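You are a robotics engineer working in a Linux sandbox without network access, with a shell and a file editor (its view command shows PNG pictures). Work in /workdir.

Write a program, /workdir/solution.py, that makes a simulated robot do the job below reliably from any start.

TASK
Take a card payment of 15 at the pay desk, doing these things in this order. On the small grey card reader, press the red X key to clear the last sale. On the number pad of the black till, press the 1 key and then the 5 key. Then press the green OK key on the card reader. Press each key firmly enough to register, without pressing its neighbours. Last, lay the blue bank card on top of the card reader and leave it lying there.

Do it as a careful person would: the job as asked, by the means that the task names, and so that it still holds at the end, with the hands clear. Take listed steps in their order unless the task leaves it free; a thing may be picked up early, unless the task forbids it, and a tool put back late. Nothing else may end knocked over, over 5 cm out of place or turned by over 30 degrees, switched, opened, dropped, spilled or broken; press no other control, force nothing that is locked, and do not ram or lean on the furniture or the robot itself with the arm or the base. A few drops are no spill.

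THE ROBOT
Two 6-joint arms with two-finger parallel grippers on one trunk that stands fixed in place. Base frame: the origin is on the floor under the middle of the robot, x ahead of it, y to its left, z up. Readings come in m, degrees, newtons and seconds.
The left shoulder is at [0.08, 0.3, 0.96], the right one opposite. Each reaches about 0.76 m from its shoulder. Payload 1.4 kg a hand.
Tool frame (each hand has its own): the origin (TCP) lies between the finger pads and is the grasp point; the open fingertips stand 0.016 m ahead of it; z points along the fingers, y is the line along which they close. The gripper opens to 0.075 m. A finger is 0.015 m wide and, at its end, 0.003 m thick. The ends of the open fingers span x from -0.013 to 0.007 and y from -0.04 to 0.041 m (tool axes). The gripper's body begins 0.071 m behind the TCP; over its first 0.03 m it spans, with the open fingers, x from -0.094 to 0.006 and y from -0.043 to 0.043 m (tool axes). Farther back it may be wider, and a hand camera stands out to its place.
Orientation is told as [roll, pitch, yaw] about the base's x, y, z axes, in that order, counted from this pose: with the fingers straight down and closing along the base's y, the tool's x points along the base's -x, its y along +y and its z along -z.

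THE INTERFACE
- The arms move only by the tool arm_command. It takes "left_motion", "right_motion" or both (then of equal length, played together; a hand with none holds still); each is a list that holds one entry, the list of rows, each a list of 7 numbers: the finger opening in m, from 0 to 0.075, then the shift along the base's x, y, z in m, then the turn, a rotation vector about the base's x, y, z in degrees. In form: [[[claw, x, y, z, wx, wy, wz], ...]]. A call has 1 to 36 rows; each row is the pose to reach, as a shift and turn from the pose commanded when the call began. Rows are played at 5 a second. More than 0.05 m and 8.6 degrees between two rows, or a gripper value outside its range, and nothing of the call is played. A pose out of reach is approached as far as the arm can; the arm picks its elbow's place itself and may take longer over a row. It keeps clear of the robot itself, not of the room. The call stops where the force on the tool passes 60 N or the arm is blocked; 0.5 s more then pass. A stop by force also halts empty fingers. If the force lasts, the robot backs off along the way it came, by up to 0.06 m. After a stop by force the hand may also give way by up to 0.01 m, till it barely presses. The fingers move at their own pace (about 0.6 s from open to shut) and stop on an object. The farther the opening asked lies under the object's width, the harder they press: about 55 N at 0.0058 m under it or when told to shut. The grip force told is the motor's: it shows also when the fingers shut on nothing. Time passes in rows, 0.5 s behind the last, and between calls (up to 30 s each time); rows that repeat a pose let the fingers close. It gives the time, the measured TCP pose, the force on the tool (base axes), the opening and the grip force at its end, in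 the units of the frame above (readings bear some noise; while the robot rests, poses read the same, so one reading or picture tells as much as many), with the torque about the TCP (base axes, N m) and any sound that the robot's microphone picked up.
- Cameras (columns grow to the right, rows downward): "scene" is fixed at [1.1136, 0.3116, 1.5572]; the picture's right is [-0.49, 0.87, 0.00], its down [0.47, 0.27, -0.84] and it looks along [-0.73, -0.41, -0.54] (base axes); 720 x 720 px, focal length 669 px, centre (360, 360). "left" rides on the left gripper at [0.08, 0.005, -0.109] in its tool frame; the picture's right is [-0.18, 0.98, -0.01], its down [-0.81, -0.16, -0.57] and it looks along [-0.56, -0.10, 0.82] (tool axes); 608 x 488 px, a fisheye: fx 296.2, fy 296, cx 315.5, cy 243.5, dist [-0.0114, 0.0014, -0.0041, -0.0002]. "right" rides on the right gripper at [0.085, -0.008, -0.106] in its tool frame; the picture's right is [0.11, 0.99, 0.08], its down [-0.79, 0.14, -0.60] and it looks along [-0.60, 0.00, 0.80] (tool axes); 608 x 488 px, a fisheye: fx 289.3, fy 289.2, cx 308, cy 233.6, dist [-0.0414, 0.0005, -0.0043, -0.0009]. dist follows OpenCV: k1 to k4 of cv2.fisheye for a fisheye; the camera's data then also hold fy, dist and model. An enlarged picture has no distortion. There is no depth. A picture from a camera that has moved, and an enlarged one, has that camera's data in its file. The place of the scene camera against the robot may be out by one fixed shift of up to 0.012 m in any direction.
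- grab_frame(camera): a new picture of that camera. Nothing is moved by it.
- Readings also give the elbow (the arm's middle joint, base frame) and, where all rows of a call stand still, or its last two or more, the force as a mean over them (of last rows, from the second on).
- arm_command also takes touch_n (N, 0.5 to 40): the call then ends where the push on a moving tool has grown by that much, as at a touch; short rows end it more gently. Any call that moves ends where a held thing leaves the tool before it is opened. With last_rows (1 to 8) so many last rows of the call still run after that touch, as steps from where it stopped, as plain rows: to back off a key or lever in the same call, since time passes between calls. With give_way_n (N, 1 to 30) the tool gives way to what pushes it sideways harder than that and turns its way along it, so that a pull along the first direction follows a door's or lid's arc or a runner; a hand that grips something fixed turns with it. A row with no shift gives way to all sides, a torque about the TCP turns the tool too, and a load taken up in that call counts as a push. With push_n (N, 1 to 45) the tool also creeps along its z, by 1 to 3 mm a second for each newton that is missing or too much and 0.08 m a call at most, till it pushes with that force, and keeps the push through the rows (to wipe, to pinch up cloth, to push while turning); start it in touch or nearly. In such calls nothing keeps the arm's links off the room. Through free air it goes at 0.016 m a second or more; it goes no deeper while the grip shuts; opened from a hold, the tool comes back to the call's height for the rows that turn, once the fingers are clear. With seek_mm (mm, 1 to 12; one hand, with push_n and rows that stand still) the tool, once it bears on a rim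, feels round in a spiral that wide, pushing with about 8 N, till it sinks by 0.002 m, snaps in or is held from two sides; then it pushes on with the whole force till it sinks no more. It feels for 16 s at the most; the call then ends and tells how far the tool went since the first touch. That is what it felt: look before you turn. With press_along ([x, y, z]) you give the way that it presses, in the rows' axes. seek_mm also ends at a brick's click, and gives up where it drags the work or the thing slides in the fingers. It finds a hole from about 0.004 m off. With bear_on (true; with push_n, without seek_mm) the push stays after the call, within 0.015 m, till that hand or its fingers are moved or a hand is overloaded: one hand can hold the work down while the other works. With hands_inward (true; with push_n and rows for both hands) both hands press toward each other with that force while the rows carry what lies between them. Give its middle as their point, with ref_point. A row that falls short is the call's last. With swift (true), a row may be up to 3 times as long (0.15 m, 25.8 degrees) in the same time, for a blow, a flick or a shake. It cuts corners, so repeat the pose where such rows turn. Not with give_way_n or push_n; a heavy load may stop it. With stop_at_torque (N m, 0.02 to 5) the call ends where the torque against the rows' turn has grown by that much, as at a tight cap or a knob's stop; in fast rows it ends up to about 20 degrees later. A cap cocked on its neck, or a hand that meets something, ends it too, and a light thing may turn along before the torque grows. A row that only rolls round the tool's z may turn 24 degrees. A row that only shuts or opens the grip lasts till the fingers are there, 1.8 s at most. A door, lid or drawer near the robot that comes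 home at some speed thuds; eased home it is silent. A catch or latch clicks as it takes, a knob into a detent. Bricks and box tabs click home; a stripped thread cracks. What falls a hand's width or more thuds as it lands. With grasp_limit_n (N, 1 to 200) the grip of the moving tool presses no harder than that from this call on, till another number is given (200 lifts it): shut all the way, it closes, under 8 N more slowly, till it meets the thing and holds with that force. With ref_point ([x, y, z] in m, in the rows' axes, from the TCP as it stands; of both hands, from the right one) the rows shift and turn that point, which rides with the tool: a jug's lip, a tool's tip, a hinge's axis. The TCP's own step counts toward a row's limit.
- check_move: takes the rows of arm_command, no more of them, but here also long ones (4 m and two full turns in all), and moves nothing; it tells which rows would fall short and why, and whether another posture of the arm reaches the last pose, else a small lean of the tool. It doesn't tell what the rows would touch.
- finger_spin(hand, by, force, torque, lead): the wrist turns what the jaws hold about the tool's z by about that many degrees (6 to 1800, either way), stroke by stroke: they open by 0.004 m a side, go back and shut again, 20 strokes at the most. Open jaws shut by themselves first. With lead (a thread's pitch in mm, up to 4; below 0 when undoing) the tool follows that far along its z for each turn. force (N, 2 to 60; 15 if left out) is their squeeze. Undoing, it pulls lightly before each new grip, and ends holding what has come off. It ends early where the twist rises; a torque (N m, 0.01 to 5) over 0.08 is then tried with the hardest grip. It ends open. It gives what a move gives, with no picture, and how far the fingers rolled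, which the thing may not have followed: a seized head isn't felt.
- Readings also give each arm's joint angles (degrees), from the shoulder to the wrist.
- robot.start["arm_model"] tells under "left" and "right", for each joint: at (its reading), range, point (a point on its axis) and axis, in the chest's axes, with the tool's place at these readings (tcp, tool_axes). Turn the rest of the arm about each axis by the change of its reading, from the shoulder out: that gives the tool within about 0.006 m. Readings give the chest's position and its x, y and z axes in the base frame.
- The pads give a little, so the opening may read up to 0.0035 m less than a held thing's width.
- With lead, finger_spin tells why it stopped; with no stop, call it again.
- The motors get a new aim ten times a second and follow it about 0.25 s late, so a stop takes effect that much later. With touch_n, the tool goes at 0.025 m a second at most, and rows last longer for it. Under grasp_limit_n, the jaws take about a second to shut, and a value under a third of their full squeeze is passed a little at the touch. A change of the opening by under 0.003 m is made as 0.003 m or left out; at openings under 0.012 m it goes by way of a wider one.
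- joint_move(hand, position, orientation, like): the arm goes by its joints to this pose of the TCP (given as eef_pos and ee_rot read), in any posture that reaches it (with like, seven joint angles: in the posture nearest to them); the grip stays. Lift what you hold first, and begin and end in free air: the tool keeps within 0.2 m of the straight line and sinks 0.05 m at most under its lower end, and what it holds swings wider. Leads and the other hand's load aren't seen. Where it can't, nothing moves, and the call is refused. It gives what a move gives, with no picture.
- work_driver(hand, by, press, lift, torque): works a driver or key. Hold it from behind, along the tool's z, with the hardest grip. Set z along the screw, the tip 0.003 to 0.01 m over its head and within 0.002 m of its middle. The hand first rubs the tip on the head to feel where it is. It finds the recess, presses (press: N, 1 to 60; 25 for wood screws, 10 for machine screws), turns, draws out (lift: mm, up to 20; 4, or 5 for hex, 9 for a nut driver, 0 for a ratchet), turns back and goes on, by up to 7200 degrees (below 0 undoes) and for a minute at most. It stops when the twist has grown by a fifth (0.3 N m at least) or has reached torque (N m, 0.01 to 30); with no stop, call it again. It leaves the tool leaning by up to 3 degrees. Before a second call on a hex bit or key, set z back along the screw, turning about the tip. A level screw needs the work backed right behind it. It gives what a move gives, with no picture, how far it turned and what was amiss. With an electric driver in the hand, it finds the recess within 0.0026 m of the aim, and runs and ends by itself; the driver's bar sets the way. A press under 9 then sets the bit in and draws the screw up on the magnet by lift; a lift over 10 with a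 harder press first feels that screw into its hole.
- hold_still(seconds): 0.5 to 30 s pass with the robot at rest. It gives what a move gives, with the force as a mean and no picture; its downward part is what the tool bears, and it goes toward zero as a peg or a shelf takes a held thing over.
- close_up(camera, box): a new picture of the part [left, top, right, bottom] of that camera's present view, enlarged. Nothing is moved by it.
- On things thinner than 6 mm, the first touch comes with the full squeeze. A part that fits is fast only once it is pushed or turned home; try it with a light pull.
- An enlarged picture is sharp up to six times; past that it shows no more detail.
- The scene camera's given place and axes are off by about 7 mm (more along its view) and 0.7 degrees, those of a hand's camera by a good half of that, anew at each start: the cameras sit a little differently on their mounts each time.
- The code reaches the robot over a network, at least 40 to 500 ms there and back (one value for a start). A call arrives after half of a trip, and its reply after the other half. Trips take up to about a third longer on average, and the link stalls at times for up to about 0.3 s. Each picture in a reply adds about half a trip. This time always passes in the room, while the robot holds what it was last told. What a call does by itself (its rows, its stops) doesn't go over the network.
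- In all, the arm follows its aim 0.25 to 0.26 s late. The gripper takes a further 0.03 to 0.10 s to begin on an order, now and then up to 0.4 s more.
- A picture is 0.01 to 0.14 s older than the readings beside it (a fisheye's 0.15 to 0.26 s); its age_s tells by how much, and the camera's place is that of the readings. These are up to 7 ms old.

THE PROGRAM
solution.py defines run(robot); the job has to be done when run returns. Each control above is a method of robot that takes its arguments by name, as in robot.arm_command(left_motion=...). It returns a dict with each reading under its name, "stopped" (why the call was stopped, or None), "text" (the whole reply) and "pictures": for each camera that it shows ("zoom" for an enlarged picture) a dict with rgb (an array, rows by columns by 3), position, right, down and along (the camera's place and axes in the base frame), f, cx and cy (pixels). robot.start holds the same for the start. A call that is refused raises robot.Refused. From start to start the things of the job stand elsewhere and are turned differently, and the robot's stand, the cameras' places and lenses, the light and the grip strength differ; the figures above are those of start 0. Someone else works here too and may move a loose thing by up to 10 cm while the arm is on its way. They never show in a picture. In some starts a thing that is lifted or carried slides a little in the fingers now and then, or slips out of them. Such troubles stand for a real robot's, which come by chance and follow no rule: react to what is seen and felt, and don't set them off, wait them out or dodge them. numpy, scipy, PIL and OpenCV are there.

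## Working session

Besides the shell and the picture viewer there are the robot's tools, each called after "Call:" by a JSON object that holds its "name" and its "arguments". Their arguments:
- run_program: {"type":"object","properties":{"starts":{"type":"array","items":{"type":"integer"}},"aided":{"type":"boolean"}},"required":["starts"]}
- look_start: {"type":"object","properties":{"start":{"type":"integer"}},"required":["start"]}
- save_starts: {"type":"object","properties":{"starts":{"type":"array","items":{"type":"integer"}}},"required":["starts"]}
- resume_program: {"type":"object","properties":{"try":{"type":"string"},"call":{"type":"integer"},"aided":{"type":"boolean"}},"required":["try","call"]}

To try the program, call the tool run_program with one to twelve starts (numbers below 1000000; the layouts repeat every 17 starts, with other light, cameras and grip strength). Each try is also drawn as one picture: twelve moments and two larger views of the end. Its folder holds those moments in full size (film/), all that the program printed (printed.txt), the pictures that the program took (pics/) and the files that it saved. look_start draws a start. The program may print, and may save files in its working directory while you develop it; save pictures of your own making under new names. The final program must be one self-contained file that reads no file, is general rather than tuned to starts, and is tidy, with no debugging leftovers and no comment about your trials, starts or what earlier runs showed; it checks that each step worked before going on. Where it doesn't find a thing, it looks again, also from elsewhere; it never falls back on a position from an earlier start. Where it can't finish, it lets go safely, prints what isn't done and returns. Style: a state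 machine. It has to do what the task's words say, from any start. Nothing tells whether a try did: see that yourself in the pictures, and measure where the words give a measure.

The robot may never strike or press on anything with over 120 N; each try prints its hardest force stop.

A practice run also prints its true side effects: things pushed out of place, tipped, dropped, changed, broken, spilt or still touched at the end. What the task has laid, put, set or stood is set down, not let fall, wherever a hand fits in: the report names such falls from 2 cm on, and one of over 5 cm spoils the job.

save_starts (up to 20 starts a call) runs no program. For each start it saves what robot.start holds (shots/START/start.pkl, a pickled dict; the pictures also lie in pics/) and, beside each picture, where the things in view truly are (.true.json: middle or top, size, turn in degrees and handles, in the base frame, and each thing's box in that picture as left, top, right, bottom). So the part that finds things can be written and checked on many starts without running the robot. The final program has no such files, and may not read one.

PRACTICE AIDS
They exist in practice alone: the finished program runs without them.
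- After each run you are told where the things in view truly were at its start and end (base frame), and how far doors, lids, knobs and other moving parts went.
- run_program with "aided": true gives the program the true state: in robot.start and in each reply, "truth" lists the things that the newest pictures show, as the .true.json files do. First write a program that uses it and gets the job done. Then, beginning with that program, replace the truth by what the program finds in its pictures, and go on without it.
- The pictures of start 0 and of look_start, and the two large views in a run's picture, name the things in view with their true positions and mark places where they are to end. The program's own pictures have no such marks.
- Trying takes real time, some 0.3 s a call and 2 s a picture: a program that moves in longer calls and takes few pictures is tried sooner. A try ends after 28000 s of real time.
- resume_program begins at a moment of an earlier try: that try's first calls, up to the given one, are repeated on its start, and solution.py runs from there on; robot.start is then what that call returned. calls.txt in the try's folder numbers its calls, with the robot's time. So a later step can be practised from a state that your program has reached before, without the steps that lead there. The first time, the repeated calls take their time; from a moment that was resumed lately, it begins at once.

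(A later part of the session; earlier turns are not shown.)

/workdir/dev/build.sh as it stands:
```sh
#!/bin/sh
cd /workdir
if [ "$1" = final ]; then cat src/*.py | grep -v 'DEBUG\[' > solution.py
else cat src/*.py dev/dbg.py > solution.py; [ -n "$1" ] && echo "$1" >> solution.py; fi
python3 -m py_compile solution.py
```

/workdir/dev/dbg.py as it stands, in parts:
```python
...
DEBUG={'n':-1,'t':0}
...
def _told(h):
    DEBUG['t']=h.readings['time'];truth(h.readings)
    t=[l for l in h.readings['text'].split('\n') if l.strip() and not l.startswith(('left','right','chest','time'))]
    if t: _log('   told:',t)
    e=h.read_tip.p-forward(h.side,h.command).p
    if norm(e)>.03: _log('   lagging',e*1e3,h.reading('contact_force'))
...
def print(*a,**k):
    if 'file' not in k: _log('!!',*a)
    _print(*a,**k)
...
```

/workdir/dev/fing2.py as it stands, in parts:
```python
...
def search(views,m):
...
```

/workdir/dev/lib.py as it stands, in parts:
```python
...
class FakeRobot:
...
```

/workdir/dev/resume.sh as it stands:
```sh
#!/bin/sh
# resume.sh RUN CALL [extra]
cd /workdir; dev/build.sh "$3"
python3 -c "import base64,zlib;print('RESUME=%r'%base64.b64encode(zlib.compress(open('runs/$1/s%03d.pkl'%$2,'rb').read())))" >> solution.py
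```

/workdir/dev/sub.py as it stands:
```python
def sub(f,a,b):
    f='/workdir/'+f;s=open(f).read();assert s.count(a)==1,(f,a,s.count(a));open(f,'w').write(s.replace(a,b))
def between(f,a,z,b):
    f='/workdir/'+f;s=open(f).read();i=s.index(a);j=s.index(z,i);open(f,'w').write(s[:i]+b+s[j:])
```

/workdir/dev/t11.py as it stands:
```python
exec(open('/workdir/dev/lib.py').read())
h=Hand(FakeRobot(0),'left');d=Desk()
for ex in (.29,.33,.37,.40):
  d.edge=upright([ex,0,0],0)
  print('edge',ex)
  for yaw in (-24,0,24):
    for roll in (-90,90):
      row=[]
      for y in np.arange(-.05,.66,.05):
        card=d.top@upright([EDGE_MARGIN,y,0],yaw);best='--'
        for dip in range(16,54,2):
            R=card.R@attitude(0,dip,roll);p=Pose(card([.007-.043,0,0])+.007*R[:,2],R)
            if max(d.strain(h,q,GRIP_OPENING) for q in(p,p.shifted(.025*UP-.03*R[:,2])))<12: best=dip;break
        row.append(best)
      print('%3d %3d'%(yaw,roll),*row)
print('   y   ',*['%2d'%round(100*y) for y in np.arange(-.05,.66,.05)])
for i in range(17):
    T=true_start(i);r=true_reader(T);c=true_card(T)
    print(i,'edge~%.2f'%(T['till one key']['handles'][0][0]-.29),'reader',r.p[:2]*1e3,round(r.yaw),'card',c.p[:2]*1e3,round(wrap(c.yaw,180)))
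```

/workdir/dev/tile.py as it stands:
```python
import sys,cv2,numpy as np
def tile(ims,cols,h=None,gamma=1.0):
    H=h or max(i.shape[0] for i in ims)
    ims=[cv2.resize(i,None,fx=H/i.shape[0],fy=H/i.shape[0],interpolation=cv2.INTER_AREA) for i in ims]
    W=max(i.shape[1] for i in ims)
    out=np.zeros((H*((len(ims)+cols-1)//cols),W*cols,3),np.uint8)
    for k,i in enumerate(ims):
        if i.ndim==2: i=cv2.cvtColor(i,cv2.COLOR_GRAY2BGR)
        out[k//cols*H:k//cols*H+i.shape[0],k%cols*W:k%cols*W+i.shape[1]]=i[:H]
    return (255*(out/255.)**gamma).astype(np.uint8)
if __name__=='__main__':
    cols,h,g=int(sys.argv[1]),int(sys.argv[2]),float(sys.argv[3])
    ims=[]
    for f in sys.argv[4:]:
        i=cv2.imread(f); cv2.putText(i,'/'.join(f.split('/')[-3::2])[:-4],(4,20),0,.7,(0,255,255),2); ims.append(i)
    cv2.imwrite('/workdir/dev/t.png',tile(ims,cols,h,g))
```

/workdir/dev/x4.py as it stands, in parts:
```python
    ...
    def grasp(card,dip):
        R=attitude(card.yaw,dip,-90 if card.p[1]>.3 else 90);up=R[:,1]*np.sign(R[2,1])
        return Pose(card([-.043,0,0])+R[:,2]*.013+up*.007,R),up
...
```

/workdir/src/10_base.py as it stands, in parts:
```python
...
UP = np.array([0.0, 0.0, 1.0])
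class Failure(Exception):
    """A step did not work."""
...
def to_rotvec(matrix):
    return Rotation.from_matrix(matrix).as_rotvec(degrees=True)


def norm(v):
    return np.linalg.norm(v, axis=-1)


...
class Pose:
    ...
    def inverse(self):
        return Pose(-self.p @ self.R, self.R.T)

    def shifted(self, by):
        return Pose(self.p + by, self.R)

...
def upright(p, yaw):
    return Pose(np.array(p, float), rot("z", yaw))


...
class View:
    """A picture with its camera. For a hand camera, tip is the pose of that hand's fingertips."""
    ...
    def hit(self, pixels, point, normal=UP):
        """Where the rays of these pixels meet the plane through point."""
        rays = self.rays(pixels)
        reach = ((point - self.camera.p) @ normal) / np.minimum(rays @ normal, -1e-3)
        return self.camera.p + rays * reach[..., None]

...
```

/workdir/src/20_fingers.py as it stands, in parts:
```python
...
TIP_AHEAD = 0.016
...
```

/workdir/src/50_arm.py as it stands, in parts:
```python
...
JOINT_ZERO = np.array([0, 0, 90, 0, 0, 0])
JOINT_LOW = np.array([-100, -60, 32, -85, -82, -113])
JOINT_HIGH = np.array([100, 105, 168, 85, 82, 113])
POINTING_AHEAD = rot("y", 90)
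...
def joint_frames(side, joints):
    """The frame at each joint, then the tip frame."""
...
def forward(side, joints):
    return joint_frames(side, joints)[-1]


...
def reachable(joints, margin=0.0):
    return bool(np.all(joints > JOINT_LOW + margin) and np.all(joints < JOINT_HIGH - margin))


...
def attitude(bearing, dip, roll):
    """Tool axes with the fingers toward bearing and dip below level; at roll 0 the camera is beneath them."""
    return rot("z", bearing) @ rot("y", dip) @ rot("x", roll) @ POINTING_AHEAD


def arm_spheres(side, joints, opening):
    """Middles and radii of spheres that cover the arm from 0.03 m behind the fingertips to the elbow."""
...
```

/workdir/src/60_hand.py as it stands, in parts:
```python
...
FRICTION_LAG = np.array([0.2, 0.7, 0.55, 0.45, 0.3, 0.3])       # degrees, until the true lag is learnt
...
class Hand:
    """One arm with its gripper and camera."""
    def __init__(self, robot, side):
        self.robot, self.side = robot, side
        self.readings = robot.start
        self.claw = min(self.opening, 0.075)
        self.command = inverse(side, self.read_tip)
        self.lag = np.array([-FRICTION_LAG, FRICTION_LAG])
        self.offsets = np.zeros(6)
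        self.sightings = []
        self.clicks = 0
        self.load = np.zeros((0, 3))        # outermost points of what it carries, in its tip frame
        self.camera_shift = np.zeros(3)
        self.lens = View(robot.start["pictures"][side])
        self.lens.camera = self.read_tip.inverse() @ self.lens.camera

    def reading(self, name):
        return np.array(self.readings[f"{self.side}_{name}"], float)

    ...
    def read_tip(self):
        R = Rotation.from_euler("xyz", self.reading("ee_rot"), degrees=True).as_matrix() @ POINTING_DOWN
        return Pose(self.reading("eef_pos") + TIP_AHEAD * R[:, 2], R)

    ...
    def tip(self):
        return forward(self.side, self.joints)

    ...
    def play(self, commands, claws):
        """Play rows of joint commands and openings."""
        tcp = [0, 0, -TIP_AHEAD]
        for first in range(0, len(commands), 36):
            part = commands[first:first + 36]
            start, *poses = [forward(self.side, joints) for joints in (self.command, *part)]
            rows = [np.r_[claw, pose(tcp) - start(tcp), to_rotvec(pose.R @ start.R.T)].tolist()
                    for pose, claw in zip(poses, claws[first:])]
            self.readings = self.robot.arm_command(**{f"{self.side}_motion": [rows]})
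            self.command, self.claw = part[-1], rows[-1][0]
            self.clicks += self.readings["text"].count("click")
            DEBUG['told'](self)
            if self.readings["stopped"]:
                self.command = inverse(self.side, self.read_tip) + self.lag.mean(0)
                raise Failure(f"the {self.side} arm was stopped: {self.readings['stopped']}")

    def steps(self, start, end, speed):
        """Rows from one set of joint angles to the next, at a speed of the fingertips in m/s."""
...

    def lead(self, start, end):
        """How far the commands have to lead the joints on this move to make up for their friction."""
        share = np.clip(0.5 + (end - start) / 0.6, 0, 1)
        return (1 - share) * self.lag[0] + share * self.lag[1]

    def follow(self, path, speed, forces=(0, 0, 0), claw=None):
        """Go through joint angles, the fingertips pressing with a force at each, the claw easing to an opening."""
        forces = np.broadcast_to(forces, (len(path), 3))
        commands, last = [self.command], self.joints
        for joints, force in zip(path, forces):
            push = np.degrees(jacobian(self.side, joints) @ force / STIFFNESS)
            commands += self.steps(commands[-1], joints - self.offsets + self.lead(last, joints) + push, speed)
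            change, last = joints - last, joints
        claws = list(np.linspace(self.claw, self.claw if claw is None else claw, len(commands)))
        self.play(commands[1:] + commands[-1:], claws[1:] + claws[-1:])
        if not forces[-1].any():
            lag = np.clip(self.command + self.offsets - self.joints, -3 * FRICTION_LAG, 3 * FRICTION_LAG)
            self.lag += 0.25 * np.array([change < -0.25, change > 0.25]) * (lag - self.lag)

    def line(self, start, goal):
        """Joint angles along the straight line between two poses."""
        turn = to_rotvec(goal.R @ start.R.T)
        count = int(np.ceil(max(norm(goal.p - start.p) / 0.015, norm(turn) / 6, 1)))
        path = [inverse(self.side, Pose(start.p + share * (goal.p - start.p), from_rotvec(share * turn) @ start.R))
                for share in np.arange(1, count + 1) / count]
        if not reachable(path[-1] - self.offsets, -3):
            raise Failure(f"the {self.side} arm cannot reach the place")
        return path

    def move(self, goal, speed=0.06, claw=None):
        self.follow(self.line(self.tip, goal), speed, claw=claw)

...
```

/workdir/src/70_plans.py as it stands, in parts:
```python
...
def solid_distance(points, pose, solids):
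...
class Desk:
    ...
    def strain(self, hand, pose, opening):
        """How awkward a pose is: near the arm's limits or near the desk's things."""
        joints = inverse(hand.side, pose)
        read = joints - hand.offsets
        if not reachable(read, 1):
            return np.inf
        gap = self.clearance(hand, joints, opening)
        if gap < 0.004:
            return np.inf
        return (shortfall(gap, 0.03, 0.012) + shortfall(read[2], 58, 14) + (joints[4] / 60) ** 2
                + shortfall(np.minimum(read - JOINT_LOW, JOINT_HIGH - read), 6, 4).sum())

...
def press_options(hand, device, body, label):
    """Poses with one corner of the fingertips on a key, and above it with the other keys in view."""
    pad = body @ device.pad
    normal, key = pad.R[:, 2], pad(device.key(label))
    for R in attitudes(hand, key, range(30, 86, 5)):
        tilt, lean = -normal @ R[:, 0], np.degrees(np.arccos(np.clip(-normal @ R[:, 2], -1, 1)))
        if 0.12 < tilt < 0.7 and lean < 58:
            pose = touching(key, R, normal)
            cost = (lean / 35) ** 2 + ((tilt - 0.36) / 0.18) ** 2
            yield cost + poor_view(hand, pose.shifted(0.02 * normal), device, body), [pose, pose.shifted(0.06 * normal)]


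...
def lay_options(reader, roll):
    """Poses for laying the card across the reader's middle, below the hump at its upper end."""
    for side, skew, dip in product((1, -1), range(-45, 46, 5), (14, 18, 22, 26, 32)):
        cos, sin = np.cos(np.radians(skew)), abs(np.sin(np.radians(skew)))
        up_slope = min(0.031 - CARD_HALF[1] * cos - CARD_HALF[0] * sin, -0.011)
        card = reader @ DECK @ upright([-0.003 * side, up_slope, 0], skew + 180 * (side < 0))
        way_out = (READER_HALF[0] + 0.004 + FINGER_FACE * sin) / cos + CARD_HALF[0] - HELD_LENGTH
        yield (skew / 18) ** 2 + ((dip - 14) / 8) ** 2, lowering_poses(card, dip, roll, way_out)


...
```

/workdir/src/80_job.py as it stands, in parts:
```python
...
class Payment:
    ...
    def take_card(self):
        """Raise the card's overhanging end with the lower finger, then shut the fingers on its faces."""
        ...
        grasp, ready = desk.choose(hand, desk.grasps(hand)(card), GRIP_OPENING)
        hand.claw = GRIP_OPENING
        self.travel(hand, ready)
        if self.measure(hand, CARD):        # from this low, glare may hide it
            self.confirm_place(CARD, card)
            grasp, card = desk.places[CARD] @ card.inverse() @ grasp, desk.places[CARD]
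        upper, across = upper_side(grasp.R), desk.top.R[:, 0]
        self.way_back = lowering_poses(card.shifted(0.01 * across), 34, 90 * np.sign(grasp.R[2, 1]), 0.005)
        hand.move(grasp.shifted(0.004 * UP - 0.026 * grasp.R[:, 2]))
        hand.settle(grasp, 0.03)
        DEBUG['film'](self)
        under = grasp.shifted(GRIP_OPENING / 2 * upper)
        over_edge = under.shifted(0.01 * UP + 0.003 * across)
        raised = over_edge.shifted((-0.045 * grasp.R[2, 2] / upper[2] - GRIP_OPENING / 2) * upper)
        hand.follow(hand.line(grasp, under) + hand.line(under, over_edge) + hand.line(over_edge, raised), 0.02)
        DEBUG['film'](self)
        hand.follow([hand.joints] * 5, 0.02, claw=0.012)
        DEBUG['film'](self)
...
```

```bash
cd /workdir && cat > dev/e2.py <<'E'
def _t2(h):
    _told(h);r=h.readings
    extra=[l for l in r['text'].split('\n') if l.strip() and l.split(':')[0] not in r]
    print(round(r['time'],1),h.command,h.reading('joint angles')[[0,1,3,4,5,6]],(h.read_tip.p-forward(h.side,h.command).p)*1e3,to_rotvec(h.read_tip.R@forward(h.side,h.command).R.T),extra)
DEBUG['told']=_t2
_play=Hand.play
def play(self,commands,claws):
    tcp=[0,0,-TIP_AHEAD];start,*poses=[forward(self.side,j) for j in(self.command,*commands[:36])]
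    rows=[np.r_[0.03,p(tcp)-start(tcp),to_rotvec(p.R@start.R.T)].tolist() for p in poses]
    print('CHECK',len(rows),self.robot.check_move(left_motion=[rows])['text'][:400])
    _play(self,commands,claws)
Hand.play=play
MAIN=lambda j:j.take_card()
E
dev/resume.sh 020_start6 104 "$(cat dev/e2.py)"; grep -i short runs/002_start0/printed.txt | cut -c1-300 | head -3
```

```text
{'stopped': None, 'text': 'left hand would fall short: row 1, 2 (row 1: joint 4 at its end (1 is at the shoulder); short by 0.33 m and 0.0 degrees; no clear posture reaches the last pose from here)', 'left hand would fall short': 'row 1, 2 (row 1: joint 4 at its end (1 is at the shoulder); short by 
```

Call:
{"name": "resume_program", "arguments": {"try": "020_start6", "call": 104}}

```text
start 6: the program ran to its end; ended at 188 s after 19 calls; force stops 0; side effects: bank card is still touched; picture: runs/021_start6/film.png
truly, at the start (base frame, m): card reader cancel key middle [0.494, 0.194, 0.92], slid to -0.0 (shut 0.0, open 0.002); till one key middle [0.658, -0.212, 1.056], slid to -0.0 (shut 0.0, open 0.002); till five key middle [0.683, -0.234, 1.064], slid to -0.0 (shut 0.0, open 0.002); card reader enter key middle [0.461, 0.199, 0.92], slid to -0.0 (shut 0.0, open 0.002); bank card middle [0.332, 0.304, 0.896], turned -164.0 degrees; card reader middle [0.466, 0.124, 0.922], turned 171.0 degrees; salad token middle [0.322, 0.401, 0.898], turned 120.0 degrees; salad token middle [0.327, 0.544, 0.898], turned 162.0 degrees; salad token middle [0.414, 0.511, 0.898], turned -67.0 degrees; salad token middle [0.31, 0.659, 0.898], turned -76.0 degrees; salad token middle [0.445, 0.412, 0.898], turned 164.0 degrees; grow kit middle [0.49, -0.382, 0.619], turned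 -76.0 degrees; grow kit middle [0.45, -0.082, 0.619], turned -82.0 degrees; index card middle [0.489, 0.702, 0.897], turned -89.0 degrees; grow kit middle [0.581, -0.253, 0.619], turned -37.0 degrees; till cash key middle [0.65, -0.358, 1.049], slid to -0.0 (shut 0.0, open 0.002)
truly, at the end (base frame, m): card reader cancel key middle [0.494, 0.194, 0.92], slid to -0.0 (shut 0.0, open 0.002); till one key middle [0.658, -0.212, 1.056], slid to -0.0 (shut 0.0, open 0.002); till five key middle [0.683, -0.234, 1.064], slid to -0.0 (shut 0.0, open 0.002); card reader enter key middle [0.461, 0.199, 0.92], slid to -0.0 (shut 0.0, open 0.002); bank card middle [0.345, 0.235, 0.948], turned -152.0 degrees; card reader middle [0.465, 0.124, 0.922], turned 171.0 degrees; card reader five key middle [0.472, 0.165, 0.926], slid to -0.0 (shut 0.0, open 0.002); salad token middle [0.322, 0.401, 0.898], turned 120.0 degrees; salad token middle [0.445, 0.412, 0.898], turned 164.0 degrees; salad token middle [0.414, 0.511, 0.898], turned -67.0 degrees; salad token middle [0.327, 0.544, 0.898], turned 162.0 degrees; rubber stamp middle [0.679, 0.31, 0.934], turned -109.0 degrees; grow kit middle [0.487, 0.117, 0.619], turned -94.0 degrees; till cash key middle [0.65, -0.358, 1.049], slid to -0.0 (shut 0.0, open 0.002)
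truly, parts that move: card reader cancel key slides from 0 (shut) to 2 (open) mm: -0 at the start, -0 to 2 on the way, -0 at the end; till one key slides from 0 (shut) to 2 (open) mm: -0 at the start, -0 to 2 on the way, -0 at the end; till five key slides from 0 (shut) to 2 (open) mm: -0 at the start, -0 to 2 on the way, -0 at the end; card reader enter key slides from 0 (shut) to 2 (open) mm: -0 at the start, -0 to 2 on the way, -0 at the end; till cash key slides from 0 (shut) to 2 (open) mm: -0 at the start, -0 to -0 on the way, -0 at the end; card reader five key slides from 0 (shut) to 2 (open) mm: -0 at the start, -0 to -0 on the way, -0 at the end; till cash drawer slides from 0 (shut) to 300 (open) mm: 0 at the start, 0 to 0 on the way, 0 at the end; till void key slides from 0 (shut) to 2 (open) mm: -0 at the start, -0 to -0 on the way, -0 at the end
CHECK 24 left hand would fall short: row 23, 24 (row 23: the arm would meet the robot's body; short by 0.02 m and 4.0 degrees; no clear posture reaches the last pose from here; it does with the tool turned by [-3.0, 15.0, 0.0] degrees about the base axes)
164.6 [-77.3 -15.9 152.4  39.4  66.6   5.9] [ 77.3 -17.6 148.7  39.5 156.1  -6. ] [  3.3 -18.1  14.5] [-5.2 -0.7 -0.1] []
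CHECK 6 left hand would fall short: row 5, 6 (row 5: the arm would meet the robot's body; short by 0.006 m and 1.0 degrees; no clear posture reaches the last pose from here; it does with the tool turned by [-3.0, 15.0, -1.0] degrees about the base axes)
166.5 [-76.1  -7.5 154.1  32.4  66.3   3.7] [ 76.9 -10.9 150.2  34.6 156.3  -3.3] [  2.8 -19.8  18.6] [-5.2 -1.2 -0.7] []
CHECK 24 every row is in reach
172.0 [-68.2  -7.5 160.4   9.7  64.6  22.7] [ 69.4 -11.2 156.2  14.  154.6 -20.3] [  3.4 -20.5  20.3] [-5.5 -1.7 -0.3] []
CHECK 5 every row is in reach
173.6 [-68.1  -7.3 160.6   9.5  65.   22.8] [ 69.3 -11.6 156.9  13.3 154.6 -21. ] [  3.2 -20.   19.6] [-5.6 -1.5 -0.5] []
CHECK 5 every row is in reach
175.3 [-68.1  -7.1 160.8   9.3  65.   22.9] [ 69.3 -11.3 156.9  13.5 154.5 -20.9] [  3.2 -20.4  19.4] [-5.6 -1.4 -0.6] []
CHECK 18 every row is in reach
179.6 [-64.5 -16.8 156.7  14.1  63.4  30.3] [ 65.8 -18.2 153.   16.7 153.4 -27.5] [  2.1 -16.1  15.9] [-4.7 -1.6 -0.1] []
CHECK 10 every row is in reach
182.9 [-65.7 -17.2 153.6  16.3  63.5  27.7] [ 66.5 -18.6 149.6  18.9 153.3 -25.5] [  2.8 -15.7  17.9] [-4.6 -1.3 -0.1] []
CHECK 3 every row is in reach
184.3 [-65.7 -17.2 153.6  16.3  63.5  27.7] [ 66.4 -18.7 149.6  18.5 153.1 -26. ] [  3.5 -16.4  18.1] [-4.7 -1.3 -0.3] []
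CHECK 13 every row is in reach
187.6 [-57.4 -21.2 155.3   9.6  59.6  43. ] [ 59.  -22.  150.4  13.4 149.3 -39.4] [  3.2 -18.7  19.9] [-5.1 -1.5 -0.3] []
```

```bash
cd /workdir && cat > dev/e3.py <<'E'
def MAIN(j):
    import re
    DEBUG['job']=j
    h=j.left;rng=np.random.default_rng(0);out=[];tcp=[0,0,-TIP_AHEAD];demo=None
    while len(out)<260:
        R=attitude(rng.uniform(-50,50),rng.uniform(12,60),rng.choice([-90,90,90,rng.uniform(-120,120)]))
        p=np.array([rng.uniform(.36,.42),rng.uniform(-.15,.55),rng.uniform(.89,1.0)])
        js=[inverse('left',Pose(p-[.012*k,0,0],R)) for k in range(21)]
        n=0
        while n<21 and reachable(js[n],-1): n+=1
        if n<6: continue
        path=list(np.linspace(h.command,js[0],16)[1:])+js[1:n]
        start,*poses=[forward('left',q) for q in(h.command,*path)]
        rows=[np.r_[0.032,q(tcp)-start(tcp),to_rotvec(q.R@start.R.T)].tolist() for q in poses]
        try: t=j.robot.check_move(left_motion=[rows])['text']
        except j.robot.Refused as e: continue
        out.append((path,t))
        m=re.search(r"\(row (\d+): the arm would meet",t)
        if m and 18<int(m[1])<len(path)-3 and p[2]>.97: demo=path
    pickle.dump(out,open('map.pkl','wb'))
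    h.follow([demo[14],demo[-1]],0.15,claw=.032);print([l for l in h.readings['text'].split('\n') if not l.startswith(('left_','right_','chest'))])
E
dev/build.sh "$(cat dev/e3.py)"
```

```text
(no output)
```

Call:
{"name": "run_program", "arguments": {"starts": [9], "aided": true}}

```text
start 9: the program ran to its end; ended at 41 s after 262 calls; force stops 0; side effects: none; picture: runs/022_start9/film.png
truly, at the start (base frame, m): card reader cancel key middle [0.581, 0.11, 0.922], slid to -0.0 (shut 0.0, open 0.002); till one key middle [0.647, -0.261, 1.059], slid to -0.0 (shut 0.0, open 0.002); till five key middle [0.667, -0.287, 1.066], slid to -0.0 (shut 0.0, open 0.002); card reader enter key middle [0.549, 0.102, 0.922], slid to -0.0 (shut 0.0, open 0.002); bank card middle [0.497, 0.232, 0.898], turned -16.0 degrees; card reader middle [0.582, 0.034, 0.924], turned -167.0 degrees; salad token middle [0.479, 0.426, 0.9], turned -75.0 degrees; salad token middle [0.563, 0.447, 0.9], turned -146.0 degrees; salad token middle [0.565, 0.507, 0.9], turned -1.0 degrees; card reader five key middle [0.573, 0.074, 0.928], slid to -0.0 (shut 0.0, open 0.002); salad token middle [0.523, 0.573, 0.9], turned 166.0 degrees; till cash key middle [0.607, -0.401, 1.051], slid to -0.0 (shut 0.0, open 0.002); index card middle [0.666, 0.444, 0.899], turned -129.0 degrees; salad token middle [0.563, 0.625, 0.9], turned 88.0 degrees; till void key middle [0.675, -0.409, 1.073], slid to -0.0 (shut 0.0, open 0.002)
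truly, at the end (base frame, m): card reader cancel key middle [0.581, 0.11, 0.922], slid to -0.0 (shut 0.0, open 0.002); till one key middle [0.647, -0.261, 1.059], slid to -0.0 (shut 0.0, open 0.002); till five key middle [0.667, -0.287, 1.066], slid to -0.0 (shut 0.0, open 0.002); card reader enter key middle [0.549, 0.102, 0.922], slid to -0.0 (shut 0.0, open 0.002); bank card middle [0.497, 0.232, 0.898], turned -16.0 degrees; card reader middle [0.582, 0.034, 0.924], turned -167.0 degrees; salad token middle [0.479, 0.426, 0.9], turned -75.0 degrees; salad token middle [0.563, 0.447, 0.9], turned -146.0 degrees; salad token middle [0.565, 0.507, 0.9], turned -1.0 degrees; card reader five key middle [0.573, 0.074, 0.928], slid to -0.0 (shut 0.0, open 0.002); till cash key middle [0.607, -0.401, 1.051], slid to -0.0 (shut 0.0, open 0.002); salad token middle [0.523, 0.573, 0.9], turned 166.0 degrees; index card middle [0.666, 0.444, 0.899], turned -129.0 degrees; till void key middle [0.675, -0.409, 1.073], slid to -0.0 (shut 0.0, open 0.002); salad token middle [0.563, 0.625, 0.9], turned 88.0 degrees
truly, parts that move: card reader cancel key slides from 0 (shut) to 2 (open) mm: -0 at the start, -0 to -0 on the way, -0 at the end; till one key slides from 0 (shut) to 2 (open) mm: -0 at the start, -0 to -0 on the way, -0 at the end; till five key slides from 0 (shut) to 2 (open) mm: -0 at the start, -0 to -0 on the way, -0 at the end; card reader enter key slides from 0 (shut) to 2 (open) mm: -0 at the start, -0 to -0 on the way, -0 at the end; card reader five key slides from 0 (shut) to 2 (open) mm: -0 at the start, -0 to -0 on the way, -0 at the end; till cash key slides from 0 (shut) to 2 (open) mm: -0 at the start, -0 to -0 on the way, -0 at the end; till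 void key slides from 0 (shut) to 2 (open) mm: -0 at the start, -0 to -0 on the way, -0 at the end
['time: 41.4', "left hand out of reach, approached as far as the arm can: row 1 (row 1: the arm would meet the robot's body; short by 0.006 m and 0.0 degrees)", "left joints allow a turn about the tool's z of: [150.0, -110.0]"]
```

```bash
cd /workdir && cat > dev/t12.py <<'E'
exec(open('/workdir/dev/lib.py').read())
import re
out=pickle.load(open('runs/022_start9/map.pkl','rb'))
C=Counter();free=[];bad=[]
for path,t in out:
    m=re.search(r"\(row (\d+): ([^;]*)",t);C[m and m[2]]+=1
    k=int(m[1])-1 if m else len(path)
    free+=path[10:k]
    if m and 'meet' in m[2]: bad.append(path[k])
    elif m and C[m[2]]<4: print(m[2],path[k])
print(C,len(free),len(bad))
pickle.dump((free,bad),open('dev/trunk.pkl','wb'))
for q in sorted(bad,key=lambda q:q[0])[::2]:
    m,r=arm_spheres('left',q,.032);print(q,'cam',m[20]*1e3,'wrist',m[21]*1e3,m[22]*1e3,'elbow',m[24]*1e3)
E
python3 dev/t12.py
```

```text
Counter({None: 194, "the arm would meet the robot's body": 64, 'the arm would meet the other arm': 2}) 5025 66
[-100.5    5.3  120.7   53.4   72.3    0.6] cam [  77.1  147.4 1039.2] wrist [  -3.4  -42.9 1054. ] [   9.5   26.6 1127.3] elbow [  51.9  256.2 1222.9]
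[-100.3   10.6  128.3   55.1   57.6  -16.4] cam [ 57.3 177.9 978.5] wrist [  2.  -19.8 985.8] [  11.    29.5 1074.5] elbow [  47.8  232.6 1219.5]
[-99.9  -6.8 122.5  52.   48.5  16.3] cam [  96.4  163.7 1067.8] wrist [   5.3  -14.9 1112.7] [  19.7   68.1 1170. ] elbow [  62.   311.3 1222.1]
[-99.2   5.3 133.2   4.7  55.4  42.3] cam [116.9  98.5 998.9] wrist [   3.5  -47.5 1061.8] [  19.6   51.6 1079.2] elbow [  52.9  256.2 1222.9]
[-98.2  17.7 121.9  57.3  70.9 -17.7] cam [ 69.3 149.5 978.7] wrist [ 10.2 -46.8 973. ] [  16.7   -1.7 1064.1] elbow [  45.8  200.9 1211.5]
[-98.   20.1 117.5  85.   54.5 -56.8] cam [ 14.7 167.4 975.9] wrist [ 15.2 -18.3 965.3] [  15.4  -17.1 1067.1] elbow [  44.6  190.2 1207.9]
[-97.8  35.3 113.4  81.   70.8 -51.3] cam [ 48.6 144.6 939.6] wrist [ 14.  -36.9 896.1] [ 12.5 -47.9 997.3] elbow [  36.7  129.  1175.5]
[-97.5  16.1 118.4  -1.9  41.9  58.5] cam [ 136.    -0.4 1011.5] wrist [   6.1 -108.3 1086.3] [  19.4   -7.3 1084.8] elbow [  47.8  207.6 1213.7]
[-97.    8.5 115.7  73.6  34.8 -29.3] cam [  16.6  164.  1026.7] wrist [  18.6  -36.9 1041.6] [  24.     6.9 1133.4] elbow [  52.8  241.6 1221.1]
[-96.8  13.6 120.6  69.9  58.5 -27.6] cam [ 51.8 168.6 999.5] wrist [ 20.4 -30.9 993. ] [  24.4    2.6 1089.1] elbow [  50.3  218.7 1216.6]
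[-96.3  44.6  72.1  82.7  66.  -21.1] cam [  51.1    9.5 1004.3] wrist [   6.  -189.6  998.8] [  10.5 -148.4 1091.8] elbow [  37.5   96.  1148.1]
[-95.9  45.   68.8  68.1  63.5  -2. ] cam [  66.4  -22.5 1008.2] wrist [   6.6 -220.  1026.6] [  13.5 -152.7 1102.8] elbow [  38.9   94.4 1146.6]
[-92.6 -54.9 139.1  84.3  33.6  20.1] cam [ 126.2  359.5 1085.8] wrist [  54.4  175.1 1137.5] [  58.1  258.3 1196.1] elbow [  68.8  495.8 1111.8]
[-90.4  52.7  68.5  81.3  66.1 -24.4] cam [ 78.2  -5.2 958.5] wrist [  56.6 -207.   949. ] [  56.8 -170.7 1044.2] elbow [  58.4   69.9 1119.8]
[-87.6 -34.4 139.9  83.5  45.4 -12.5] cam [  71.9  324.8 1065.2] wrist [  67.5  119.7 1086.4] [  65.1  177.3 1170.4] elbow [  54.6  429.2 1177.7]
[-85.7 -29.3 134.9  84.6  51.4 -12.9] cam [  77.2  307.3 1080.9] wrist [  74.9  101.8 1097.1] [  70.7  157.5 1182.2] elbow [  51.8  408.9 1190.2]
[-82.5  59.5  52.5  67.   74.3   1.1] cam [152.6 -57.7 971.5] wrist [ 134.  -263.6  985.3] [ 124.7 -192.9 1058. ] elbow [  92.2   54.6 1094. ]
[-79.4 -33.2 151.6  57.8  52.6   4.7] cam [ 101.6  313.5 1015.1] wrist [  95.6  109.1 1047.8] [  81.9  182.6 1117. ] elbow [  37.2  422.4 1180.9]
[-73.2  43.  101.1  84.8  65.6 -51.6] cam [116.2 111.1 928.3] wrist [170.3 -66.1 888.1] [173.1 -75.5 989.5] elbow [ 117.7  108.4 1153. ]
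[-66.7   3.4 143.8  46.7  61.1 -15.7] cam [107.1 249.6 956.8] wrist [166.4  52.8 961.7] [ 146.6   99.  1050.3] elbow [  74.   267.4 1223.5]
[-64.5 -36.  145.8  35.8  27.4 -17.6] cam [ 84.8 215.3 965.8] wrist [ 152.6  105.8 1125.5] [ 109.7  195.7 1147. ] elbow [   1.8  422.1 1173.5]
[-63.9   9.6 137.   57.9  57.7 -28.3] cam [100.4 230.2 958.9] wrist [184.   46.7 952.5] [ 169.5   76.3 1048.8] elbow [  88.1  242.5 1220.3]
[-59.4 -17.8 148.3  50.6  70.8  -1.2] cam [ 112.6  295.1 1008.7] wrist [ 178.6   99.1 1022.5] [ 143.7  158.1 1097.9] elbow [  29.3  352.1 1211.4]
[-55.7 -35.5 146.1  72.2  61.8  -3.2] cam [  79.9  337.1 1049.1] wrist [ 163.3  148.4 1067.5] [ 126.   203.2 1144.8] elbow [ -15.   410.1 1175. ]
[-52.1 -26.1 138.1  81.6  55.7 -16.3] cam [  73.4  311.  1063.8] wrist [ 185.4  139.1 1072.6] [ 154.3  179.  1161. ] elbow [   0.9  375.9 1197.1]
[-45.2 -36.7 166.5  35.1  61.8  17. ] cam [ 90.1 353.5 968.3] wrist [ 183.9  175.2 1007.7] [ 122.7  236.9 1060.9] elbow [ -36.9  397.6 1171.8]
[-43.4 -56.7 158.9  75.2  55.9   3. ] cam [  33.9  382.9 1011.8] wrist [ 150.7  214.3 1040.8] [  97.5  264.5 1111.7] elbow [ -85.7  437.8 1105.1]
[-34.7 -56.3 147.1  77.   46.6  16.6] cam [  43.8  383.6 1059.7] wrist [ 167.   225.8 1105.5] [  98.   273.7 1163.1] elbow [-104.1  413.7 1106.5]
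[-19.1 -59.8 153.2  67.7  37.9  29.2] cam [  42.7  390.  1033.8] wrist [ 183.1  257.3 1091.1] [  97.8  286.9 1138.4] elbow [-136.6  368.3 1092.9]
[ 56.9 -28.5 131.1  83.7 -33.5  17. ] cam [  57.7  308.7 1077.7] wrist [ 173.5  473.9 1115.7] [ 139.9  422.4 1197. ] elbow [   2.1  211.3 1192. ]
[ 61.7 -34.4 145.5  68.2 -51.2  -0.8] cam [  88.2  273.7 1042.4] wrist [ 150.9  469.  1072.2] [ 117.3  406.6 1145.4] elbow [  -1.1  186.3 1177.9]
[ 67.  -19.8 138.5  61.8 -52.1   0.7] cam [ 109.   324.2 1041.1] wrist [ 155.1  524.4 1068.8] [ 128.1  460.5 1143.5] elbow [  32.9  236.1 1208.4]
[ 91.4 -24.4 135.5  74.4 -43.9   7.8] cam [  78.8  320.1 1061.5] wrist [  54.4  523.7 1088.1] [  55.9  461.  1168.4] elbow [  62.2  210.9 1200.4]
```

```bash
cd /workdir && cat > dev/t13.py <<'E'
exec(open('/workdir/dev/lib.py').read())
from scipy.optimize import minimize
free,bad=pickle.load(open('dev/trunk.pkl','rb'))
bad.append(np.array([-77,-16.3,150.8,39.4,66.3,6]))
def prep(Q):
    F=[joint_frames('left',q) for q in Q]
    return np.array([f[-1].p for f in F]),np.array([f[-1].R for f in F]),np.array([f[1].p for f in F]),np.array([f[2].p for f in F]),np.array(Q)
def seg(p,a,b):
    t=np.clip(((p-a)*(b-a)).sum(-1)/((b-a)**2).sum(-1),0,1);return norm(p-a-t[...,None]*(b-a))
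def gap(x,D):
    p,R,s,e,Q=D;c=p+R@x[:3]
    return np.minimum(seg(c,s,e)-x[3],seg(c,np.array([x[4],x[7],x[5]]),np.array([x[4],-x[7],x[5]]))-x[6])
A,B=prep(free),prep(bad)
def loss(x): return np.log1p(np.exp(-gap(x,A)/.003)).sum()*.5+np.log1p(np.log1p(np.exp(gap(x,B)/.003))).sum()*4
x=np.array([.088,0,-.136,.06,.04,.92,.08,.3])
for _ in range(3): x=minimize(loss,x,method='Powell').x
print(x*1e3);print(np.sort(gap(x,B))[::-1][:20]*1e3);print(np.sort(gap(x,A))[:40]*1e3)
print(B[4][np.argsort(-gap(x,B))[:5]])
for x in (np.array([.088,0,-.136,.07,.04,.92,.09,.3]),np.array([.088,0,-.136,.07,.03,.92,.1,.3]),np.array([.088,0,-.136,.07,.0,.9,.14,.3])):
  print(np.sort(gap(x,B))[::-1][:20]*1e3);print(np.sort(gap(x,A))[:200:10]*1e3)
E
python3 dev/t13.py
```

```text
[  25.8    3.7 -121.2  101.2   31.   967.1   58.6  -81.2]
[90.4 80.9 77.9 71.4 57.  52.6 51.7 30.  28.1 21.7 21.7 20.2 14.8 14.2 14.  13.4 13.1 11.4 10.5 10.5]
[-38.5 -30.9 -28.1 -27.8 -24.7 -23.8 -23.  -22.1 -20.9 -20.6 -19.1 -17.7 -17.2 -16.8 -16.5 -15.3 -15.1 -14.8 -13.9 -13.8 -12.4 -10.7 -10.2 -10.1 -10.   -9.8  -9.7  -9.5  -9.5  -9.   -8.9
  -8.5  -8.   -7.9  -7.8  -6.6  -6.2  -6.   -5.3  -5.2]
[[-82.5  59.5  52.5  67.   74.3   1.1]
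 [-73.2  43.  101.1  84.8  65.6 -51.6]
 [-85.8  49.2  54.   67.   48.5  12.9]
 [-95.7   6.3 104.2  49.7  33.1  33.4]
 [-88.8  45.6  89.6  12.9  70.5  33.5]]
[96.6 76.2 63.9 60.3 44.  42.6 34.8 33.8 22.  20.2 19.2 15.  14.3  9.9  7.3  6.9  4.3  2.   0.6 -5. ]
[-85.7 -62.4 -50.6 -42.5 -37.8 -32.8 -28.3 -24.5 -21.7 -19.8 -18.3 -17.  -15.6 -14.4 -12.3 -11.1 -10.2  -9.   -8.3  -7. ]
[91.3 71.4 62.  57.2 40.  40.  33.  28.2 17.4 16.2 15.  14.3  9.9  7.5  6.8  5.8  2.5  0.6 -4.6 -6.1]
[-96.4 -65.4 -55.7 -50.6 -43.4 -37.9 -32.8 -29.9 -28.4 -25.5 -22.1 -19.9 -17.8 -15.6 -13.8 -12.9 -12.1 -11.1 -10.1  -9.1]
[ 84.   65.   53.5  52.6  35.8  34.6  28.5  19.1  15.   14.3  13.1   9.9   8.7   1.8   0.6   0.4  -1.4 -10.5 -11.3 -12.2]
[-106.1  -80.3  -70.4  -60.   -52.8  -48.   -44.1  -38.7  -35.6  -33.5  -29.6  -26.3  -24.4  -22.1  -18.5  -17.3  -16.2  -15.5  -13.7  -12.8]
```

View /workdir/shots/6/pics/000_scene.png

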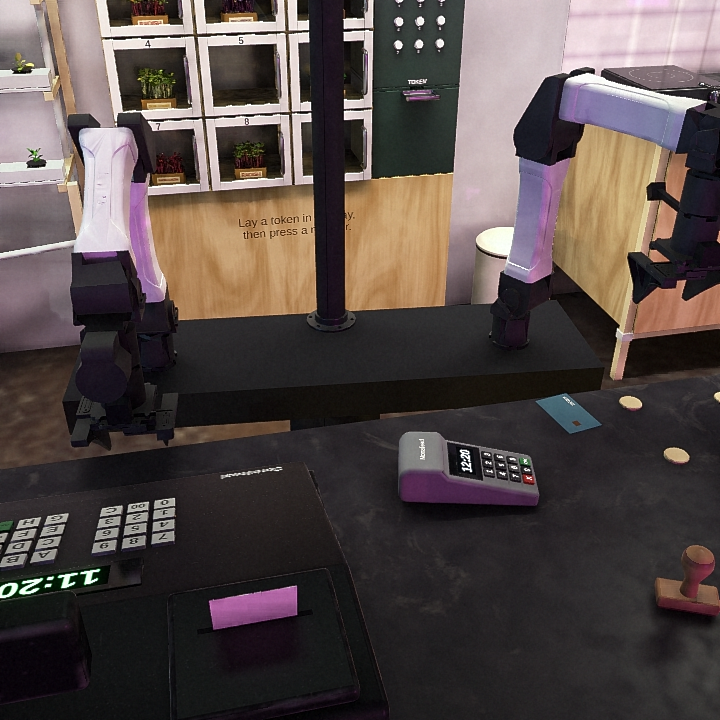

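```bash
cd /workdir && cat > dev/t13.py <<'E'
exec(open('/workdir/dev/lib.py').read())
from scipy.optimize import minimize
v=View(FakeRobot(6).start['pictures']['scene']);print(v.hit([[64,390],[603,366],[557,303],[331,322],[509,341],[155,360]],UP*.893)*1e3)
free,bad=pickle.load(open('dev/trunk.pkl','rb'))
bad.append(np.array([-77,-16.3,150.8,39.4,66.3,6]))
def seg(p,a,b):
    a,b=np.array(a),np.array(b);t=np.clip((p-a)@(b-a)/((b-a)@(b-a)),0,1);return norm(p-a-t[...,None]*(b-a))
def feats(q):
    m,r=arm_spheres('left',q,.032);f=joint_frames('left',q)
    return [(solid_distance(m,upright([0,0,0],0),[(-.1,.19,-.42,.42,.893,.893)])-r).min(),(norm(m[:,:2]-[-.04,0])-r).min(),
      (seg(m[:21],f[1].p,f[2].p)-r[:21]).min(),(seg(m[:21],f[0].p,f[0].p-.07*UP)-r[:21]).min()]
A,B=np.array([feats(q) for q in free])*1e3,np.array([feats(q) for q in bad])*1e3
print(np.sort(A,0)[[0,1,3,10,30,100]].T)
k=(B-A.min(0)).argmin(1)
for i in range(4): print(i,np.sort(B[k==i,i]))
E
python3 dev/t13.py
```

```text
[[ 142.7 -415.7  893. ]
 [ 182.9  429.5  893. ]
 [ -42.4  432.9  893. ]
 [ -23.    11.3  893. ]
 [  84.2  303.5  893. ]
 [  69.7 -285.6  893. ]]
[[-47.5 -38.  -32.8 -16.9  -7.6   3.5]
 [  5.5  10.3  12.1  22.   31.7  49.3]
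 [ 20.1  21.6  28.3  33.8  39.3  50.7]
 [ 48.1  48.1  52.1  56.5  64.8  77.7]]
0 [-49.9 -41.9 -19.    0.2  15.7]
1 [ 0.8  1.5  2.6  9.  10.1 11.4 12.7 13.2 14.6 14.7 16.7 17.9 20.9 22.3 22.5 26.2 26.6 26.7 28.2 29.7 34.  38.1 40.9 91.4]
2 [ 6.4 10.2 12.4 20.6 22.1 23.3 24.4 25.5 25.6 25.8 26.9 27.9 39.5]
3 [37.2 37.6 41.5 42.  42.5 43.5 43.6 44.9 45.  45.7 47.4 47.5 49.  49.7 50.1 50.3 51.9 54.4 57.6 59.7 60.1 60.6 61.  65.8 68.5]
```

```bash
cd /workdir && sed -i 's/(-.1,.19,/(-.1,.16,/; s/\[-.04,0\]/[-.03,0]/' dev/t13.py && cat >> dev/t13.py <<'E'
for t in ([0,35,30,65],[10,35,30,65],[-10,30,30,62]):
    print(t,'free rejected',((A-t).min(1)<0).sum());g=(B-t).min(1)
    for i in np.where(g>0)[0]: print('  ',B[i],bad[i])
print(B[-1])
E
python3 dev/t13.py | tail -32
```

```text
 [  84.2  303.5  893. ]
 [  69.7 -285.6  893. ]]
[[-38.  -32.8 -20.4 -10.5  -2.5   5.8]
 [ -3.9   1.    2.7  13.6  22.   39.8]
 [ 20.1  21.6  28.3  33.8  39.3  50.7]
 [ 48.1  48.1  52.1  56.5  64.8  77.7]]
0 [-41.9 -34.7 -19.    0.2  28. ]
1 [-7.9 -7.3 -6.7  0.4  0.6  3.8  4.1  4.7  4.7  6.5  6.8  7.9 11.3 12.4 12.5 16.2 18.2 18.9 19.1 20.9 25.4 29.7 32.5 83.3]
2 [ 6.4 10.2 12.4 20.6 22.1 23.3 24.4 25.5 25.6 25.8 26.9 27.9 39.5]
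3 [37.2 37.6 41.5 42.  42.5 43.5 43.6 44.9 45.  45.7 47.4 47.5 49.  49.7 50.1 50.3 51.9 54.4 57.6 59.7 60.1 60.6 61.  65.8 68.5]
[0, 35, 30, 65] free rejected 147
   [ 73.7 194.4  39.5  77.8] [ 67.  -19.8 138.5  61.8 -52.1   0.7]
   [ 49.2 166.   48.9  68.5] [-64.5 -36.  145.8  35.8  27.4 -17.6]
   [  0.2  62.7 154.9 285.7] [-90.4  52.7  68.5  81.3  66.1 -24.4]
   [ 61.5  83.3 160.4 350.3] [-85.8  49.2  54.   67.   48.5  12.9]
   [ 28.   83.9 156.9 349.7] [-82.5  59.5  52.5  67.   74.3   1.1]
   [ 91.9 149.4  51.9  65.8] [-92.6 -54.9 139.1  84.3  33.6  20.1]
[10, 35, 30, 65] free rejected 225
   [ 73.7 194.4  39.5  77.8] [ 67.  -19.8 138.5  61.8 -52.1   0.7]
   [ 49.2 166.   48.9  68.5] [-64.5 -36.  145.8  35.8  27.4 -17.6]
   [ 61.5  83.3 160.4 350.3] [-85.8  49.2  54.   67.   48.5  12.9]
   [ 28.   83.9 156.9 349.7] [-82.5  59.5  52.5  67.   74.3   1.1]
   [ 91.9 149.4  51.9  65.8] [-92.6 -54.9 139.1  84.3  33.6  20.1]
[-10, 30, 30, 62] free rejected 102
   [ 73.7 194.4  39.5  77.8] [ 67.  -19.8 138.5  61.8 -52.1   0.7]
   [ 49.2 166.   48.9  68.5] [-64.5 -36.  145.8  35.8  27.4 -17.6]
   [  0.2  62.7 154.9 285.7] [-90.4  52.7  68.5  81.3  66.1 -24.4]
   [ 61.5  83.3 160.4 350.3] [-85.8  49.2  54.   67.   48.5  12.9]
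   [ 28.   83.9 156.9 349.7] [-82.5  59.5  52.5  67.   74.3   1.1]
   [ 91.9 149.4  51.9  65.8] [-92.6 -54.9 139.1  84.3  33.6  20.1]
   [ 45.7  32.5 162.4 306.1] [-95.9  45.   68.8  68.1  63.5  -2. ]
[ 33.1 113.4  35.8  50.1]
```

```bash
cd /workdir && python3 - <<'E'
exec(open('/workdir/dev/sub.py').read())
sub('src/50_arm.py','JOINT_LOW = np.array([-100,','JOINT_LOW = np.array([-90,')
sub('src/50_arm.py','JOINT_HIGH = np.array([100,','JOINT_HIGH = np.array([90,')
s=open('/workdir/src/50_arm.py').read().rstrip('\n')+'''


def segment_distance(points, a, b):
    share = np.clip((points - a) @ (b - a) / norm(b - a) ** 2, 0, 1)
    return norm(points - a - share[:, None] * (b - a))


def body_gap(side, joints):
    """The gap between the hand and the arm's own foot, its upper arm and the shelf on which it stands."""
    base, shoulder, elbow = (frame.p for frame in joint_frames(side, joints)[:3])
    middles, radii = (values[:-2] for values in arm_spheres(side, joints, 0.0))
    foot = base - 0.07 * UP
    return (np.min([segment_distance(middles, foot, base) - 0.066, segment_distance(middles, shoulder, elbow) - 0.035,
                    np.maximum(middles[:, 0] - 0.16, middles[:, 2] - foot[2])], 0) - radii).min()


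'''
open('/workdir/src/50_arm.py','w').write(s)
sub('src/70_plans.py','''        if gap < 0.004:
''','''        if gap < 0.004 or body_gap(hand.side, read) < 0:
''')
sub('src/70_plans.py','''range(30, 86, 5)):
        tilt''','''range(15, 86, 5)):
        tilt''')
sub('src/70_plans.py','sin, -0.011)','sin, -0.008)')
sub('src/70_plans.py','[-0.003 * side, up_slope, 0]','[0, up_slope, 0]')
sub('src/60_hand.py','''        self.lag = np.array(''','''        self.cut_short = False      # whether the robot has since ended a move elsewhere than commanded
        self.lag = np.array(''')
sub('src/60_hand.py','''            if self.readings["stopped"]:
''','''            self.cut_short |= bool(self.readings["stopped"]) or "out of reach" in self.readings["text"]
            if self.readings["stopped"]:
''')
between('src/60_hand.py','        if not forces[-1].any():','    def line','''        if forces[-1].any():
            return
        if self.cut_short:
            self.command, self.cut_short = self.joints - self.offsets + self.lead(change), False
        else:
            lag = np.clip(self.command + self.offsets - self.joints, -3 * FRICTION_LAG, 3 * FRICTION_LAG)
            self.lag += 0.25 * np.array([change < -0.25, change > 0.25]) * (lag - self.lag)

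''')
sub('src/60_hand.py','''    def lead(self, start, end):''','''    def lead(self, change):''')
sub('src/60_hand.py','(end - start) / 0.6','change / 0.6')
sub('src/60_hand.py','''            commands += self.steps(commands[-1], joints - self.offsets + self.lead(last, joints) + push, speed)
            change, last = joints - last, joints
''','''            change, last = joints - last, joints
            commands += self.steps(commands[-1], joints - self.offsets + self.lead(change) + push, speed)
''')
sub('src/80_job.py','''        hand.move(grasp.shifted(0.004 * UP - 0.026 * grasp.R[:, 2]))
''','''        before = grasp.shifted(0.004 * UP - 0.026 * grasp.R[:, 2])
        hand.move(before)
        if norm(hand.tip.p - before.p) > 0.012:
            desk.shunned.append(grasp)
            raise Failure("the fingers do not get to the card's end")
''')
sub('dev/dbg.py',"l.startswith(('left','right','chest','time'))","l.startswith(('left_','right_','chest','time','left joints','right joints'))")
E
python3 dev/t11.py | head -29; for s in 8 5; do grep -h -E " push |missed by" runs/020_start$s/log.txt | cut -c7-130 | paste - -; done
```

```text
edge 0.29
-24 -90 -- -- 34 42 44 44 38 38 38 18 20 22 26 42 --
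-24  90 28 28 28 30 40 48 -- -- -- -- -- -- -- -- --
  0 -90 -- -- -- -- -- -- -- 50 40 32 28 28 28 28 28
  0  90 28 28 28 28 28 32 40 50 -- -- -- -- -- -- --
 24 -90 -- -- -- -- -- -- -- -- -- 48 40 30 28 28 28
 24  90 -- 42 26 22 20 18 38 38 38 44 44 42 34 -- --
edge 0.33
-24 -90 18 20 30 36 40 40 34 24 18 18 18 18 20 30 --
-24  90 18 18 18 28 38 42 44 -- -- -- -- -- -- -- --
  0 -90 -- -- -- -- -- 42 44 42 38 28 18 18 18 18 18
  0  90 18 18 18 18 18 28 38 42 44 42 -- -- -- -- --
 24 -90 -- -- -- -- -- -- -- -- 44 42 38 28 18 18 18
 24  90 -- 30 20 18 18 18 18 24 34 40 40 36 30 20 18
edge 0.37
-24 -90 18 18 24 30 34 32 28 18 18 18 18 18 18 20 --
-24  90 18 18 18 24 32 38 40 -- -- -- -- -- -- -- --
  0 -90 -- -- -- -- -- 38 40 38 34 24 18 18 18 18 18
  0  90 18 18 18 18 18 24 34 38 40 38 -- -- -- -- --
 24 -90 -- -- -- -- -- -- -- -- 40 38 32 24 18 18 18
 24  90 -- 20 18 18 18 18 18 18 28 32 34 30 24 18 18
edge 0.4
-24 -90 18 18 20 24 26 26 20 18 18 18 18 18 18 18 --
-24  90 18 18 18 20 28 32 34 -- -- -- -- -- -- -- --
  0 -90 -- -- -- 18 26 32 34 34 28 18 18 18 18 18 18
  0  90 18 18 18 18 18 18 28 34 34 32 26 18 -- -- --
 24 -90 -- -- -- -- -- -- -- -- 34 32 28 20 18 18 18
 24  90 -- 18 18 18 18 18 18 18 20 26 26 24 20 18 18
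   y    -5  0  5 10 15 20 25 30 35 40 45 50 55 60 65
missed by [ 4.4 -4.5  4.6] -1.79	push 6.67 at [133.3 -19.9] -25 point (15+27j) way (-44-33j) turn -1.15
missed by [ 22.  -11.3  -0.6] -2.25	push 6.44 at [111.1 -64. ] -28 point 27j way (-37-41j) turn 13.25
missed by [14.6 -2.8 -0.6] -0.1	push 5.29 at [  94.6 -110. ] -15 point (15+27j) way (-38-40j) turn -1.15
missed by [22.1 -7.1  0.4] -3.0	push 4.3 at [63.5  1.7] -18 point 27j way (-22-21j) turn 12.01
missed by [ 9.9 -1.4  0.1] -8.41	push 4.29 at [55.7 -0.3] -15 point 27j way (-20-22j) turn 12.01
missed by [ 9.2 -1.   0.5] -10.36	push 4.17 at [48.8 -0.1] -13 point (15-27j) way (-0+30j) turn 7.06
missed by [ 7.1  1.5 -0.1] 4.17	push 4.12 at [51.5 -0.5] -2 point (43+9j) way (-15+1j) turn 2.67
missed by [-1.7 -0.1 -0.1] -0.11	push 3.12 at [35.9  0.1] 0 point (43+0j) way (-22-0j) turn 0.0
missed by [ 0.9 -0.7  0.2] -0.82	
missed by [-0.   1.1 -2.4] -0.07	push 7.07 at [216.   -4.2] 12 point (43+9j) way (-50-24j) turn -1.63
missed by [-3.   7.5 -0.5] 2.58	push 6.08 at [163.7 -19.1] 13 point (43+0j) way (-11-10j) turn -5.82
missed by [-0.1  3.7  0.4] 3.94	push 5.1 at [151.9 -20.8] 11 point (43-19j) way (-55+3j) turn -9.58
missed by [ 1.2 -9.4  0.2] -4.08	push 4.07 at [ 99.6 -19.6] -3 point (43+9j) way (-54-11j) turn -1.63
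missed by [-0.1 10.5 -0.3] 2.69	push 4.03 at [50.7  0.3] -2 point (43+19j) way (-15-3j) turn 2.08
missed by [0.5 4.9 0. ] 1.65	push 3.04 at [37.8 -0.1] 2 point (43+19j) way (-23-13j) turn -2.06
missed by [ 0.2  8.2 -0.4] 8.01	
```

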